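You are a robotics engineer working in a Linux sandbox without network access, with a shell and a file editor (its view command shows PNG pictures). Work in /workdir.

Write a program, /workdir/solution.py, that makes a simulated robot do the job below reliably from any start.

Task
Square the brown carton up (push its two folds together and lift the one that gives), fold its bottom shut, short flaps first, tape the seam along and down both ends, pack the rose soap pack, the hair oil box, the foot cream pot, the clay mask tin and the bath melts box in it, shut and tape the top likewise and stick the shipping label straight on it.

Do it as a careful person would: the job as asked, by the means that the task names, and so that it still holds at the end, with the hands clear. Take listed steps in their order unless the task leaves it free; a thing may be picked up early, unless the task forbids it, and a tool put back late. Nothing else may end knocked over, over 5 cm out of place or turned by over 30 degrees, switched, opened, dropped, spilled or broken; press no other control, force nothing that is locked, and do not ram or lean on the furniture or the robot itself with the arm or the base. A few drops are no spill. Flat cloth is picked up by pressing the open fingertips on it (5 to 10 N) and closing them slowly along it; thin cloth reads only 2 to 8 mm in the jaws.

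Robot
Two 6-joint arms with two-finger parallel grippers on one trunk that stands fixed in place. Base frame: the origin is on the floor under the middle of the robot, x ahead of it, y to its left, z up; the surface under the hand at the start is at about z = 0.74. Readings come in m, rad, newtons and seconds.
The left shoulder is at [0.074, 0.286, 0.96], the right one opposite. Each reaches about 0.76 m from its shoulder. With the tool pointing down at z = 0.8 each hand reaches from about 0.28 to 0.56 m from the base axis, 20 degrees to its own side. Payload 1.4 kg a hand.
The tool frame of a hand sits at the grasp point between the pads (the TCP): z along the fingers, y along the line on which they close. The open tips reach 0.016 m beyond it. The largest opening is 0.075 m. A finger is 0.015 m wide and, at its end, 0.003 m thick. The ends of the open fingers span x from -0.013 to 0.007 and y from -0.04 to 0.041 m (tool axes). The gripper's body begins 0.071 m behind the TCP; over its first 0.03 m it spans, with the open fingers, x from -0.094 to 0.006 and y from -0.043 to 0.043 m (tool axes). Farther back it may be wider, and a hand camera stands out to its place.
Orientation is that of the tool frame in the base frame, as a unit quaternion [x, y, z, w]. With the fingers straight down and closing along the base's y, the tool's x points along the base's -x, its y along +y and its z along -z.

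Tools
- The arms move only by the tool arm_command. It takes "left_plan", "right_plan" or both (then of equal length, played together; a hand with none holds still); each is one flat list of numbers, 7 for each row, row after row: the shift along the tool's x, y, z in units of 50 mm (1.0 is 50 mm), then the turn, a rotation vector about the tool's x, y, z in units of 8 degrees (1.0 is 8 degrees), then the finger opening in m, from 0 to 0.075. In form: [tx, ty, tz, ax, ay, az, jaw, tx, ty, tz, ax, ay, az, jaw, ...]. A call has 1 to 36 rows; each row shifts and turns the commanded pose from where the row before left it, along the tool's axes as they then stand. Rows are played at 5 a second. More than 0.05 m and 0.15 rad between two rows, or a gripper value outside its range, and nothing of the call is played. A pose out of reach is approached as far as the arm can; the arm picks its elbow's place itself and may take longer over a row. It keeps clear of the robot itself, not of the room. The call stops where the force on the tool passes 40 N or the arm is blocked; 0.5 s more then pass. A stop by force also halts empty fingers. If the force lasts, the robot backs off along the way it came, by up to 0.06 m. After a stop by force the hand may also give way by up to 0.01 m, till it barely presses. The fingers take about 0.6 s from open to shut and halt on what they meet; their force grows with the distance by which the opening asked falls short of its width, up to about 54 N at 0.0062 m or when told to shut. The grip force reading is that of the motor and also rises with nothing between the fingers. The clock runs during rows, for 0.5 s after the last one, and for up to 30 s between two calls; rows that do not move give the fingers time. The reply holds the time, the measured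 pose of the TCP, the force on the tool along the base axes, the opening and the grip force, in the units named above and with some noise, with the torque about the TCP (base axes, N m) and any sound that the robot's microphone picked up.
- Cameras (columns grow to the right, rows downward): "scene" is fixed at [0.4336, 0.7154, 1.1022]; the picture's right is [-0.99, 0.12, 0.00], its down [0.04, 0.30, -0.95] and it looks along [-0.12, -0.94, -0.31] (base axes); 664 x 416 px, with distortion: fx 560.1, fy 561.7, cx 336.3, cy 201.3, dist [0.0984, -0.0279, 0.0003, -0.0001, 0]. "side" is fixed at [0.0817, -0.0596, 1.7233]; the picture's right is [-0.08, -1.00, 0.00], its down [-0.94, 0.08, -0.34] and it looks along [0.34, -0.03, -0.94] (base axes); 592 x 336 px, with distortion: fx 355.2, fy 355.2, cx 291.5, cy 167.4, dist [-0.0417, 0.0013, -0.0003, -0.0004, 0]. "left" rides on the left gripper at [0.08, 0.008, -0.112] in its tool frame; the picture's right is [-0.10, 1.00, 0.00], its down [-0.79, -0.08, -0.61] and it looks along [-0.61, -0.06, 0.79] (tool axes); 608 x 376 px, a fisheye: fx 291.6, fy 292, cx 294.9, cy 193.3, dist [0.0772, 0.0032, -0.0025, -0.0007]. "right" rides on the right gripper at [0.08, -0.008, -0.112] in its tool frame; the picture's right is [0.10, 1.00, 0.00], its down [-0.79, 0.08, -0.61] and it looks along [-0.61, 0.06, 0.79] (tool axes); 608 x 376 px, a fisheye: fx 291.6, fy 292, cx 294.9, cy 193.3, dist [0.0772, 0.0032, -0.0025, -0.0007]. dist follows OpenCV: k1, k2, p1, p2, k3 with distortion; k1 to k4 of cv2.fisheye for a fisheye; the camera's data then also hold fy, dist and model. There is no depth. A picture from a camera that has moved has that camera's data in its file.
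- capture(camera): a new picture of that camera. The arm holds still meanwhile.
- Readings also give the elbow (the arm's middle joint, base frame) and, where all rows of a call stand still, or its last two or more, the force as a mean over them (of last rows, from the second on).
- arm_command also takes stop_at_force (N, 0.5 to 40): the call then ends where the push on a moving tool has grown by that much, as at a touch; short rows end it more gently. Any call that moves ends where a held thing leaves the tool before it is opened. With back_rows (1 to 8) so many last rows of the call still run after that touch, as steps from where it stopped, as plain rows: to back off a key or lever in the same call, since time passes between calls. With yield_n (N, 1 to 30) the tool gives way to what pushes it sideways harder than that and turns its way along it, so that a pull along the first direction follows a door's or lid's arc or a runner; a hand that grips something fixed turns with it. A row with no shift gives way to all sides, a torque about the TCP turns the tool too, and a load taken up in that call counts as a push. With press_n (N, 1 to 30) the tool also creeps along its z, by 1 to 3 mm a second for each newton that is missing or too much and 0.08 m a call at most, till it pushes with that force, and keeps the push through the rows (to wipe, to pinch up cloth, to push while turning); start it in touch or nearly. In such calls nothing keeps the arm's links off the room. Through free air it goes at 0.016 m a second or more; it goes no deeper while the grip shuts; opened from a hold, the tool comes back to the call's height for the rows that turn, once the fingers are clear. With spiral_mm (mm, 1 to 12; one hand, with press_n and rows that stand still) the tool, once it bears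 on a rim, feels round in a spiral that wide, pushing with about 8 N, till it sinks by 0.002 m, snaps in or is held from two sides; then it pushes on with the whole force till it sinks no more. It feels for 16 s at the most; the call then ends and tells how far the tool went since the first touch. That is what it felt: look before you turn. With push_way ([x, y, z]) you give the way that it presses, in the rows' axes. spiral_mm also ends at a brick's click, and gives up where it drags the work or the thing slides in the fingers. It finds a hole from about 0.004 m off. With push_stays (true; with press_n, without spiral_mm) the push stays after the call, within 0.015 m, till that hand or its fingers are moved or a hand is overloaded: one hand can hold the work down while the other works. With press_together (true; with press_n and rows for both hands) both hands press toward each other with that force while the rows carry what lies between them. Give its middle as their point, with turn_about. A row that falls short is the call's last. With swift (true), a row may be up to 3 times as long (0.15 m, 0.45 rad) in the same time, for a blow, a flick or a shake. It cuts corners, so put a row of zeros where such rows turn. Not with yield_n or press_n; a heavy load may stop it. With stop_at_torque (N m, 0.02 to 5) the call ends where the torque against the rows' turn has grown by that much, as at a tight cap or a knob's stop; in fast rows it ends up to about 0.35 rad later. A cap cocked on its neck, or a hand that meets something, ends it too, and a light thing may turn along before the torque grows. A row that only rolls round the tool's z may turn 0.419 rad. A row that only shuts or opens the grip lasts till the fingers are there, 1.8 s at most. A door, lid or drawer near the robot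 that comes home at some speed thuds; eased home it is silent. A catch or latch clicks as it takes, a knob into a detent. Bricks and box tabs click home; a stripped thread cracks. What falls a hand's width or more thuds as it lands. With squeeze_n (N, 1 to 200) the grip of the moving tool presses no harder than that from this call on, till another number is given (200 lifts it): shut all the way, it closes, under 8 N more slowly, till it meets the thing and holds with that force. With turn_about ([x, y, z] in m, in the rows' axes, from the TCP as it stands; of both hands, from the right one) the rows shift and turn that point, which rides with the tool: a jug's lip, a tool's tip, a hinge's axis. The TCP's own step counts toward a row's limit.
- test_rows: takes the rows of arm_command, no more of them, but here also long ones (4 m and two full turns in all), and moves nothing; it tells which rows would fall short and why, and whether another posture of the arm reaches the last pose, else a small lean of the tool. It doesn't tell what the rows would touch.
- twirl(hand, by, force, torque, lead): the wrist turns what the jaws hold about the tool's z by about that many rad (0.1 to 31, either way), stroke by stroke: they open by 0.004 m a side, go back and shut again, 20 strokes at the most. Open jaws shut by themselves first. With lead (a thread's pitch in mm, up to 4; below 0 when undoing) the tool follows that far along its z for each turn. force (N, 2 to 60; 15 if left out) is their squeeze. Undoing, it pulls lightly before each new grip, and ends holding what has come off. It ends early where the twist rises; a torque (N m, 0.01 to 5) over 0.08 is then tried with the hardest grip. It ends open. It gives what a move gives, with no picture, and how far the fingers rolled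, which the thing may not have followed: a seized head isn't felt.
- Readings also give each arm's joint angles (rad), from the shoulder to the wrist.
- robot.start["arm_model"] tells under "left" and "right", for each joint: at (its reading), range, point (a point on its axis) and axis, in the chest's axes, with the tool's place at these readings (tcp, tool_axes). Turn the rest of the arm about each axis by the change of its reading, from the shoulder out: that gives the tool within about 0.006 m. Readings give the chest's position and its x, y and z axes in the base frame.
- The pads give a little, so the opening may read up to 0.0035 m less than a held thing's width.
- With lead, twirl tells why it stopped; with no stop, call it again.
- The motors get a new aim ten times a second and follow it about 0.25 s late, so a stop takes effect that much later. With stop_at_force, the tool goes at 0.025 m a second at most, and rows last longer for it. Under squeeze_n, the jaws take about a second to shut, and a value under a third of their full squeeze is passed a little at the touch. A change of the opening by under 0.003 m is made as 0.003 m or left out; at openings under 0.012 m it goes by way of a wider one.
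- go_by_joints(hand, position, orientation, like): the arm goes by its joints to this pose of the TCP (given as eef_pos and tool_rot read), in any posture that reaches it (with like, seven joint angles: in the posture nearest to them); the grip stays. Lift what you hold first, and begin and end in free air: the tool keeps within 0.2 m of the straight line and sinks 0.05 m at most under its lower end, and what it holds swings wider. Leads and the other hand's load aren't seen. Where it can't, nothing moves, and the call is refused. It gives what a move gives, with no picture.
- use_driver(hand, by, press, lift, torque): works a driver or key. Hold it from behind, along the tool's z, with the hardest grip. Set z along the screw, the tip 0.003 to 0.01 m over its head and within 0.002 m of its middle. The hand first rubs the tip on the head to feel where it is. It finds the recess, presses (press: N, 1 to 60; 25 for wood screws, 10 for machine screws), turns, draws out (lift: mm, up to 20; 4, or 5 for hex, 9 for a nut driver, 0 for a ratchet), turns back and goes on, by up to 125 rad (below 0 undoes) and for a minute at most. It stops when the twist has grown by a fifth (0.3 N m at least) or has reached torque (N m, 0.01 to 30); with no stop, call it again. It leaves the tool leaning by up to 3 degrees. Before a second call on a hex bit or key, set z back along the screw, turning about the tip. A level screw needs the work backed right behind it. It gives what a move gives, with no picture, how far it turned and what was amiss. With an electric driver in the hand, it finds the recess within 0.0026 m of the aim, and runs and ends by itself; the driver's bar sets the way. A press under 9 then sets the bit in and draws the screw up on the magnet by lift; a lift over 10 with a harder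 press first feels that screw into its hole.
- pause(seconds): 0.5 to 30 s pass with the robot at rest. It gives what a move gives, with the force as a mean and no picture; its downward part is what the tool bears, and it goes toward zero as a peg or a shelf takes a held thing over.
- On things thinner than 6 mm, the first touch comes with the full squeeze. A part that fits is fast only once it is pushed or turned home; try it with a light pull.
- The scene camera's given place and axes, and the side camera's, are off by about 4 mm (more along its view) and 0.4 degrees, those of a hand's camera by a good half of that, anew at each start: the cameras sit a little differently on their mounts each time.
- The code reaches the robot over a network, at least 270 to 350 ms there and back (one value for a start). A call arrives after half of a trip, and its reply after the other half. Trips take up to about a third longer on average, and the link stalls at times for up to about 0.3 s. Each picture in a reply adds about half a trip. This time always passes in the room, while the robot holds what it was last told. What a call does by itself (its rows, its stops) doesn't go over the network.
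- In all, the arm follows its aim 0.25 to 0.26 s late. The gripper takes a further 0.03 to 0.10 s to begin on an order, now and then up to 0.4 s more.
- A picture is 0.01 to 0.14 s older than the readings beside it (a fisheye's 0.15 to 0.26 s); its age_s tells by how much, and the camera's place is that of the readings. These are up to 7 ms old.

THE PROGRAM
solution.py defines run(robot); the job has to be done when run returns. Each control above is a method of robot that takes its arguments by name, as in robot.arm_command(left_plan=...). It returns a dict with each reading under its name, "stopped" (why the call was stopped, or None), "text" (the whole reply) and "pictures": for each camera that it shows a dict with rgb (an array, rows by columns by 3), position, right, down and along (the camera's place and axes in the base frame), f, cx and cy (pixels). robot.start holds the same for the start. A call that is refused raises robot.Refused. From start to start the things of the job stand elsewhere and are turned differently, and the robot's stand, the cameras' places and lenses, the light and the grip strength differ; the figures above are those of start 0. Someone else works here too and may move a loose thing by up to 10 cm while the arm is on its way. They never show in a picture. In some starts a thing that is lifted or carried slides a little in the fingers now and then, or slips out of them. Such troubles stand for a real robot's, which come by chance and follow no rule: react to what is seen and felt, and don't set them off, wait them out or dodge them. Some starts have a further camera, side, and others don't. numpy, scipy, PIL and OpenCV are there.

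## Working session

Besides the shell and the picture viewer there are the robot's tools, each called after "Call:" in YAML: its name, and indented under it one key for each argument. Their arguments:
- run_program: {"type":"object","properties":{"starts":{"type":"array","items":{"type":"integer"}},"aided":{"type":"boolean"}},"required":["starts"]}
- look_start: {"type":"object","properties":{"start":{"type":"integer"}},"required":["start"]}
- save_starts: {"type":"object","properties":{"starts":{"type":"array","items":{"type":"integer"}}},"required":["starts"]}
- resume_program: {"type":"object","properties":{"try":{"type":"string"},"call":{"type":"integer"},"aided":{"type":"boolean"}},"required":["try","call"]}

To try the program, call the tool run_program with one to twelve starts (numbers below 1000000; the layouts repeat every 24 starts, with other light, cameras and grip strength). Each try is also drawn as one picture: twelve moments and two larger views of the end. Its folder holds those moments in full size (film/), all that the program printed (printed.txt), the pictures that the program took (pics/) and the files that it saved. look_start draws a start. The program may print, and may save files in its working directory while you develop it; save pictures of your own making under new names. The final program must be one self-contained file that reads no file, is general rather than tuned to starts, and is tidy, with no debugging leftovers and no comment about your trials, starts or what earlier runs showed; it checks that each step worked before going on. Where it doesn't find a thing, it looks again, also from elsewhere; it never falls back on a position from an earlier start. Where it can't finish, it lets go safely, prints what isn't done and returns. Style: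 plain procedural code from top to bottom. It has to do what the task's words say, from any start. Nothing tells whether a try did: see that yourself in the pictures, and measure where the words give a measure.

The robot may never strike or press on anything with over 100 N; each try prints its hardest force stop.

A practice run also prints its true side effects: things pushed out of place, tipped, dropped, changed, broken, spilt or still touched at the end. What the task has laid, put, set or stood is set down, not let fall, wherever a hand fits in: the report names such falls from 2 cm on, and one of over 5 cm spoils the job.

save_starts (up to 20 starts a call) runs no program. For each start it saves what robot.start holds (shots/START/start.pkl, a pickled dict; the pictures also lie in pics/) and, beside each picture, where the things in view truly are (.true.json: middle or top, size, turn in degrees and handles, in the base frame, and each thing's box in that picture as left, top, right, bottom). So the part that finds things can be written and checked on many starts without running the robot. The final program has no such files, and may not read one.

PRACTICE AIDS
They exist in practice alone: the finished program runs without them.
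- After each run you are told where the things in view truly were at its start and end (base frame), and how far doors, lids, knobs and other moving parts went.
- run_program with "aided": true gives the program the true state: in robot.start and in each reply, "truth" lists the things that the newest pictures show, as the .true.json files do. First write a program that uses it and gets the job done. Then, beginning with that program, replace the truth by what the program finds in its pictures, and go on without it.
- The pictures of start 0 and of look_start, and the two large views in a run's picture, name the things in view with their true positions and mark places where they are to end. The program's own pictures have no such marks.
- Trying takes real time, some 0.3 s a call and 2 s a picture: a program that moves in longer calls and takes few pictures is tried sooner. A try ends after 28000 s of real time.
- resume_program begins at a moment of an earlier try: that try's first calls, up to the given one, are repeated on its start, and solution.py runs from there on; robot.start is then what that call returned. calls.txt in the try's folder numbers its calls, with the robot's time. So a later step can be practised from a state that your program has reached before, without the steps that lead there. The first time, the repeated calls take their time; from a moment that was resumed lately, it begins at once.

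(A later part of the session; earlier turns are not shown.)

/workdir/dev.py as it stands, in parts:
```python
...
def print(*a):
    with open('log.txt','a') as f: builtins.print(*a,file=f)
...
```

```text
truly, at the end (base frame, m): brown carton middle [0.489, -0.193, 0.79], turned -64.0 degrees; shipping label middle [0.389, -0.247, 0.84], turned -154.0 degrees; purple face cloth middle [0.352, 0.384, 0.768], its own corners [[0.375, 0.497, 0.743], [0.411, 0.38, 0.745], [0.318, 0.27, 0.743], [0.416, 0.402, 0.786]], 21% lying open; brown carton back top flap middle [0.386, -0.246, 0.838], turned to 90.3 degrees (shut 90.0, open 0.0); brown carton back wall middle [0.352, -0.263, 0.79], turned to 90.8 degrees (shut 90.0, open 0.0); brown carton right top flap middle [0.45, -0.289, 0.834], turned to 90.0 degrees (shut 90.0, open 0.0); brown carton right wall middle [0.468, -0.323, 0.79], turned to 89.2 degrees (shut 90.0, open 0.0); brown carton left top flap middle [0.39, -0.166, 0.834], turned to 90.0 degrees (shut 90.0, open 0.0); brown carton front top flap middle [0.454, -0.21, 0.838], turned to 90.3 degrees (shut 90.0, open 0.0); brown carton back bottom flap middle [0.386, -0.246, 0.742], turned to 90.0 degrees (shut 90.0, open 0.0); teal tape gun middle [0.46, -0.527, 0.769], turned 8.0 degrees; brown carton left wall middle [0.373, -0.132, 0.79], turned to 89.2 degrees (shut 90.0, open 0.0); brown carton left bottom flap middle [0.39, -0.166, 0.745], turned to 89.7 degrees (shut 90.0, open 0.0); sponge middle [0.33, -0.8, 0.856]
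truly, parts that move: brown carton left bottom flap turns from 90 (shut) to 0 (open) degrees: 0 at the start, -0.1 to 126.5 on the way, 89.7 at the end; brown carton front bottom flap turns from 90 (shut) to 0 (open) degrees: 0 at the start, -1.4 to 90.3 on the way, 90 at the end; brown carton left wall turns from 90 (shut) to 0 (open) degrees: 2 at the start, 2 to 103.8 on the way, 89.2 at the end; brown carton back bottom flap turns from 90 (shut) to 0 (open) degrees: 0 at the start, -16.5 to 90.3 on the way, 90 at the end; brown carton right bottom flap turns from 90 (shut) to 0 (open) degrees: -0 at the start, -0.2 to 128.6 on the way, 89.7 at the end; brown carton back wall turns from 90 (shut) to 0 (open) degrees: 178 at the start, 46.5 to 178 on the way, 90.8 at the end; brown carton left top flap turns from 90 (shut) to 0 (open) degrees: 0 at the start, -68.6 to 129.1 on the way, 90 at the end; brown carton right wall turns from 90 (shut) to 0 (open) degrees: 2 at the start, 2 to 133.5 on the way, 89.2 at the end
Trouble: the clay mask tin has been moved to a tight place.
Trouble: the bath melts box has been moved to a tight place.
The carton is packed, sealed and labelled.

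start 155: the program ran to its end; ended at 1628 s after 869 calls; force stops 0; side effects: none; picture: runs/119_start155/film.png
truly, at the start (base frame, m): brown carton middle [0.441, -0.168, 0.742], turned -72.0 degrees; rose soap pack middle [0.296, 0.183, 0.754], turned -88.0 degrees; brown carton inside top [0.401, -0.181, 0.818], turned -72.0 degrees; hair oil box middle [0.325, 0.09, 0.757], turned 12.0 degrees; foot cream pot middle [0.348, 0.009, 0.759], turned 67.0 degrees; clay mask tin middle [0.436, 0.115, 0.754], turned 138.0 degrees; bath melts box middle [0.578, -0.04, 0.758], turned -62.0 degrees; shipping label middle [0.579, 0.138, 0.815], turned -76.0 degrees; purple face cloth middle [0.352, 0.384, 0.768], its own corners [[0.375, 0.497, 0.743], [0.411, 0.38, 0.745], [0.318, 0.27, 0.743], [0.416, 0.402, 0.786]], 21% lying open; brown carton left bottom flap middle [0.353, -0.165, 0.748], turned to 0.0 degrees (shut 90.0, open 0.0); brown carton front bottom flap middle [0.359, -0.195, 0.742], turned to 0.0 degrees (shut 90.0, open 0.0); brown carton left wall middle [0.432, -0.14, 0.748], turned to 2.0 degrees (shut 90.0, open 0.0); brown carton back bottom flap middle [0.406, -0.337, 0.751], turned to 0.0 degrees (shut 90.0, open 0.0); brown carton left top flap middle [0.51, -0.114, 0.748], turned to 0.0 degrees (shut 90.0, open 0.0); brown carton right bottom flap middle [0.419, -0.365, 0.744], turned to -0.0 degrees (shut 90.0, open 0.0); brown carton back wall middle [0.488, -0.311, 0.751], turned to 178.0 degrees (shut 90.0, open 0.0)
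truly, at the end (base frame, m): brown carton middle [0.479, -0.17, 0.79], turned -63.0 degrees; shipping label middle [0.38, -0.217, 0.84], turned -152.0 degrees; purple face cloth middle [0.352, 0.384, 0.768], its own corners [[0.375, 0.497, 0.743], [0.411, 0.38, 0.745], [0.318, 0.27, 0.743], [0.416, 0.402, 0.786]], 21% lying open; brown carton back top flap middle [0.378, -0.224, 0.838], turned to 90.3 degrees (shut 90.0, open 0.0); brown carton back wall middle [0.344, -0.242, 0.79], turned to 90.7 degrees (shut 90.0, open 0.0); brown carton right top flap middle [0.443, -0.267, 0.834], turned to 90.0 degrees (shut 90.0, open 0.0); brown carton right wall middle [0.461, -0.301, 0.79], turned to 89.3 degrees (shut 90.0, open 0.0); brown carton front top flap middle [0.445, -0.187, 0.838], turned to 90.3 degrees (shut 90.0, open 0.0); brown carton left top flap middle [0.38, -0.145, 0.834], turned to 90.0 degrees (shut 90.0, open 0.0); brown carton back bottom flap middle [0.378, -0.224, 0.742], turned to 90.0 degrees (shut 90.0, open 0.0); brown carton left wall middle [0.362, -0.111, 0.79], turned to 89.3 degrees (shut 90.0, open 0.0); teal tape gun middle [0.521, -0.544, 0.769], turned 9.0 degrees; brown carton left bottom flap middle [0.38, -0.145, 0.745], turned to 89.7 degrees (shut 90.0, open 0.0); sponge middle [0.33, -0.8, 0.856]
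truly, parts that move: brown carton left bottom flap turns from 90 (shut) to 0 (open) degrees: 0 at the start, -0.4 to 131.3 on the way, 89.7 at the end; brown carton front bottom flap turns from 90 (shut) to 0 (open) degrees: 0 at the start, -2.5 to 90.3 on the way, 90 at the end; brown carton left wall turns from 90 (shut) to 0 (open) degrees: 2 at the start, 2 to 103.8 on the way, 89.3 at the end; brown carton back bottom flap turns from 90 (shut) to 0 (open) degrees: 0 at the start, -17 to 90.3 on the way, 90 at the end; brown carton left top flap turns from 90 (shut) to 0 (open) degrees: 0 at the start, -60.1 to 125.2 on the way, 90 at the end; brown carton right bottom flap turns from 90 (shut) to 0 (open) degrees: -0 at the start, -1 to 128.5 on the way, 89.7 at the end; brown carton back wall turns from 90 (shut) to 0 (open) degrees: 178 at the start, 47.9 to 178 on the way, 90.7 at the end; brown carton right wall turns from 90 (shut) to 0 (open) degrees: 2 at the start, 2 to 132.1 on the way, 89.3 at the end
The carton is packed, sealed and labelled.
```

```bash
cd /workdir && cmp solution.py final_v2.py && echo same && python3 - <<'E'
from PIL import Image, ImageDraw
import glob
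ims=[]
for s in range(144,156):
    f=sorted(glob.glob(f'runs/119_start{s}/film/*.png'))[-1]
    im=Image.open(f).convert('RGB'); im.thumbnail((620,420))
    ImageDraw.Draw(im).text((5,5),str(s),fill=(255,0,0))
    ims.append(im)
w=max(i.width for i in ims);h=max(i.height for i in ims)
S=Image.new('RGB',(3*w,4*h))
for k,i in enumerate(ims): S.paste(i,((k%3)*w,(k//3)*h))
S.save('tmp/end12.png');print(S.size)
E
for s in 145 148; do echo == $s; tail -8 runs/119_start$s/printed.txt; done; grep -c "slipped" runs/119_start*/printed.txt
```

```text
same
(1860, 1552)
== 145
Trouble: the gun is not seen.
Trouble: the gun is not seen.
Trouble: the gun is not seen.
Trouble: the gun is not seen.
Trouble: the gun is not seen.
Trouble: the gun is not seen.
Trouble: the gun is not seen.
Not done: tape the bottom, turn the carton over, open its top, pack the rose soap pack, pack the hair oil box, pack the foot cream pot, pack the clay mask tin, pack the bath melts box, fold the short top flaps, fold the long top flaps, tape the top, stick the label on, put the tape gun back, draw the hands back.
== 148
Trouble: the long flaps do not stay down.
Trouble: the long flaps do not stay down.
Trouble: the gun is not seen.
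Trouble: the gun is not seen.
Trouble: the gun is not seen.
Trouble: the long flaps do not stay down.
Trouble: the gun is not seen.
Not done: tape the bottom, turn the carton over, open its top, pack the rose soap pack, pack the hair oil box, pack the foot cream pot, pack the clay mask tin, pack the bath melts box, fold the short top flaps, fold the long top flaps, tape the top, stick the label on, put the tape gun back, draw the hands back.
runs/119_start144/printed.txt:0
runs/119_start145/printed.txt:1
runs/119_start146/printed.txt:0
runs/119_start147/printed.txt:0
runs/119_start148/printed.txt:1
runs/119_start149/printed.txt:0
runs/119_start150/printed.txt:0
runs/119_start151/printed.txt:0
runs/119_start152/printed.txt:0
runs/119_start153/printed.txt:0
runs/119_start154/printed.txt:0
runs/119_start155/printed.txt:0
```

View /workdir/runs/119_start145/film.png

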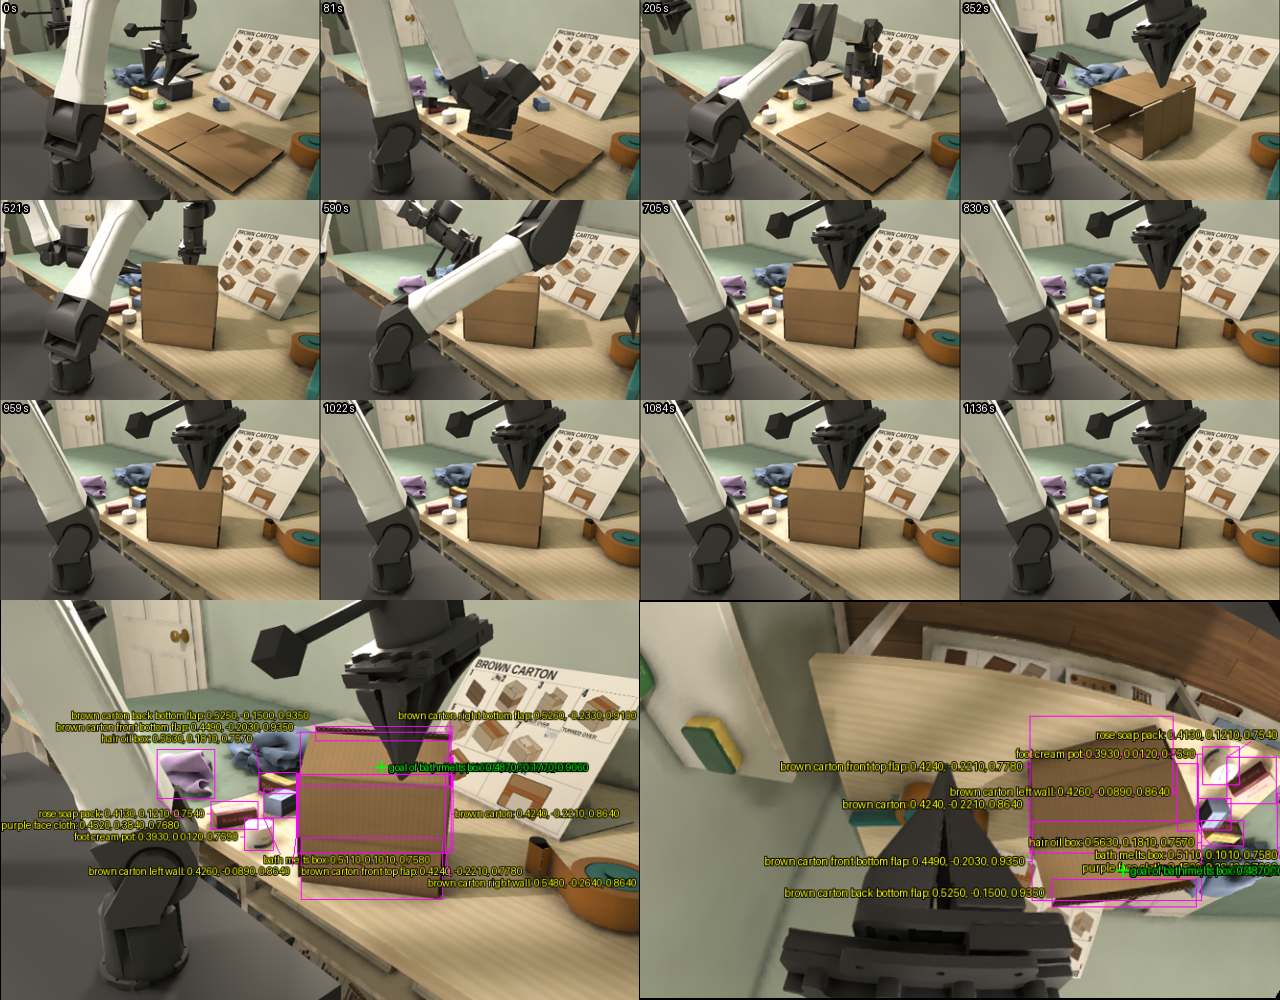

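View /workdir/runs/119_start148/film.png

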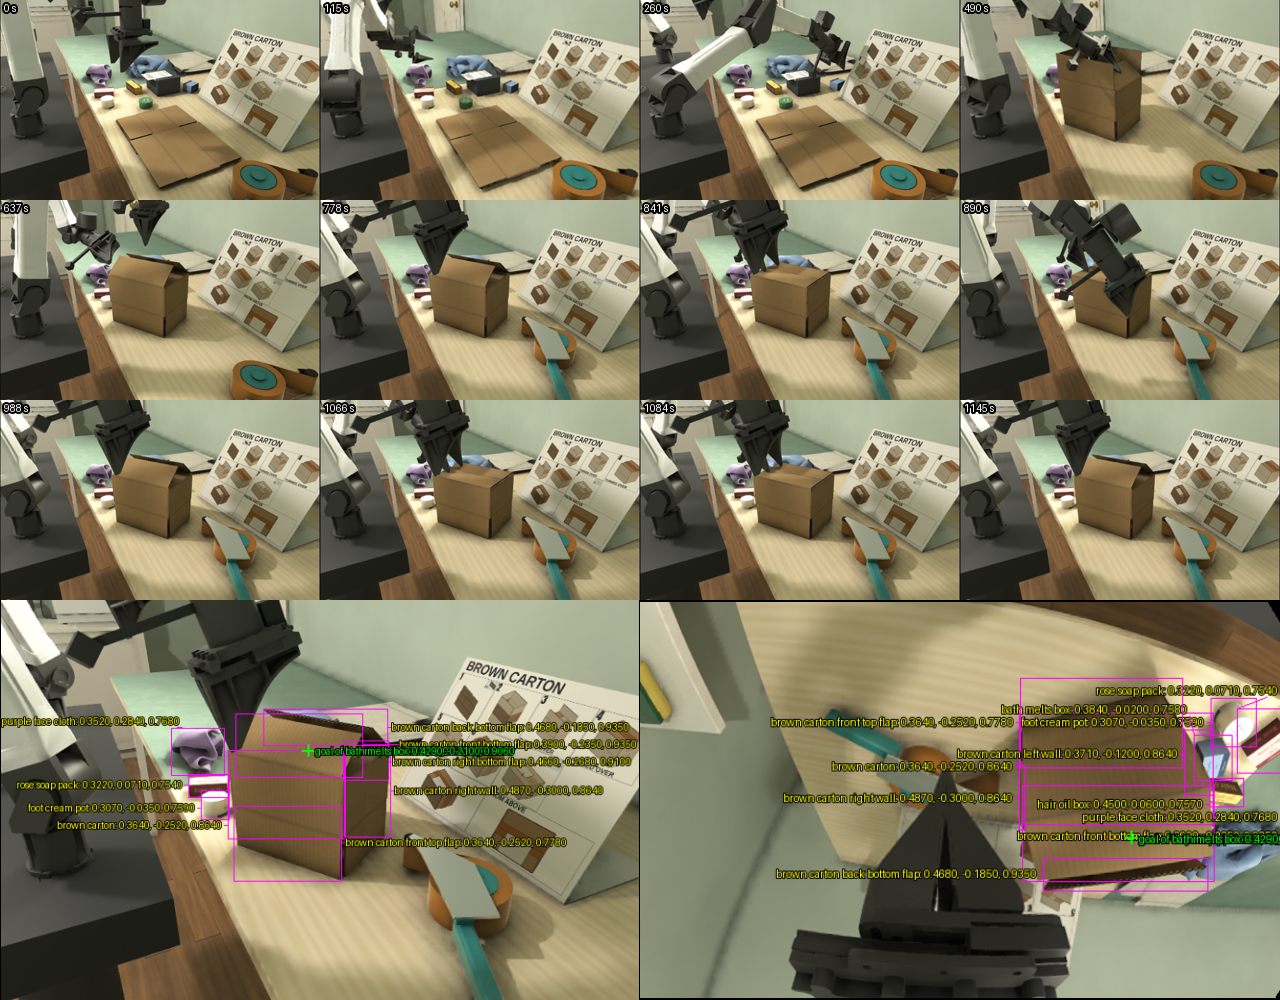

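View /workdir/tmp/end12.png

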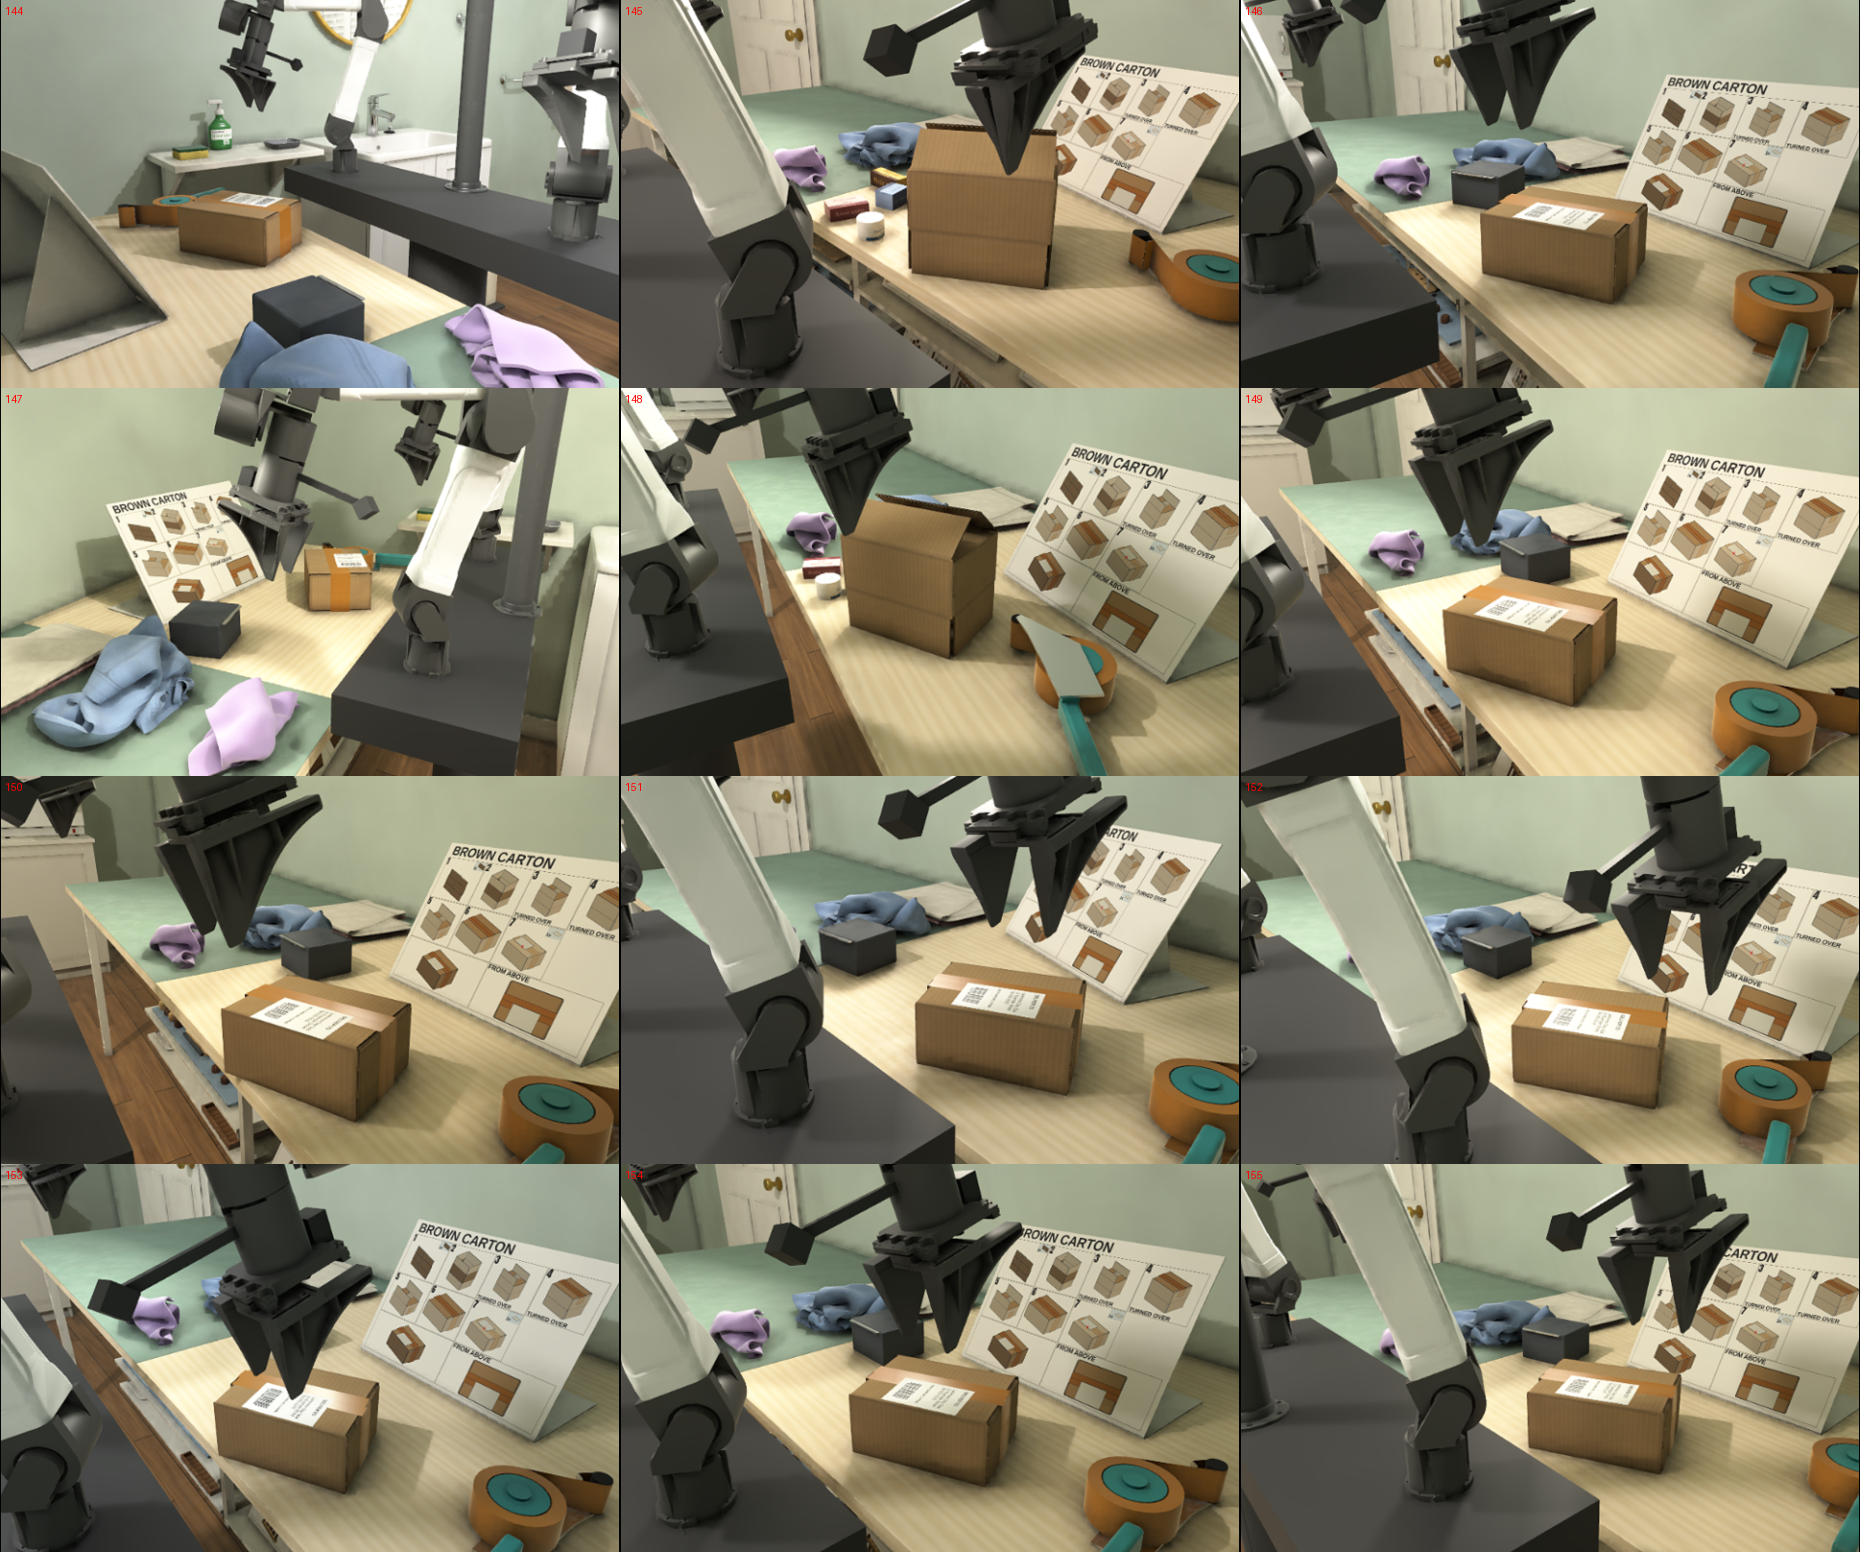

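```bash
cd /workdir && for s in $(seq 144 155); do echo "== $s"; sort runs/119_start$s/printed.txt | uniq -c | cut -c1-140; done
```

```text
== 144
      1 The carton is packed, sealed and labelled.
== 145
      1 Not done: tape the bottom, turn the carton over, open its top, pack the rose soap pack, pack the hair oil box, pack the foot cream p
      1 Trouble: a thing has slipped from the fingers.
      8 Trouble: the gun is not seen.
== 146
      1 The carton is packed, sealed and labelled.
== 147
      1 The carton is packed, sealed and labelled.
      1 Trouble: the clay mask tin has been moved to a tight place.
== 148
      1 Not done: tape the bottom, turn the carton over, open its top, pack the rose soap pack, pack the hair oil box, pack the foot cream p
      1 Trouble: a thing has slipped from the fingers.
      1 Trouble: an arm is held up.
      5 Trouble: the gun is not seen.
      3 Trouble: the long flaps do not stay down.
== 149
      1 The carton is packed, sealed and labelled.
      1 Trouble: the bath melts box has been moved to a tight place.
== 150
      1 The carton is packed, sealed and labelled.
== 151
      1 The carton is packed, sealed and labelled.
      1 Trouble: the clay mask tin has been moved to a tight place.
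== 152
      1 The carton is packed, sealed and labelled.
== 153
      1 The carton is packed, sealed and labelled.
      1 Trouble: the hair oil box has been moved to a tight place.
      1 Trouble: the hair oil box is not seen.
== 154
      1 The carton is packed, sealed and labelled.
      1 Trouble: the bath melts box has been moved to a tight place.
      1 Trouble: the clay mask tin has been moved to a tight place.
== 155
      1 The carton is packed, sealed and labelled.
```

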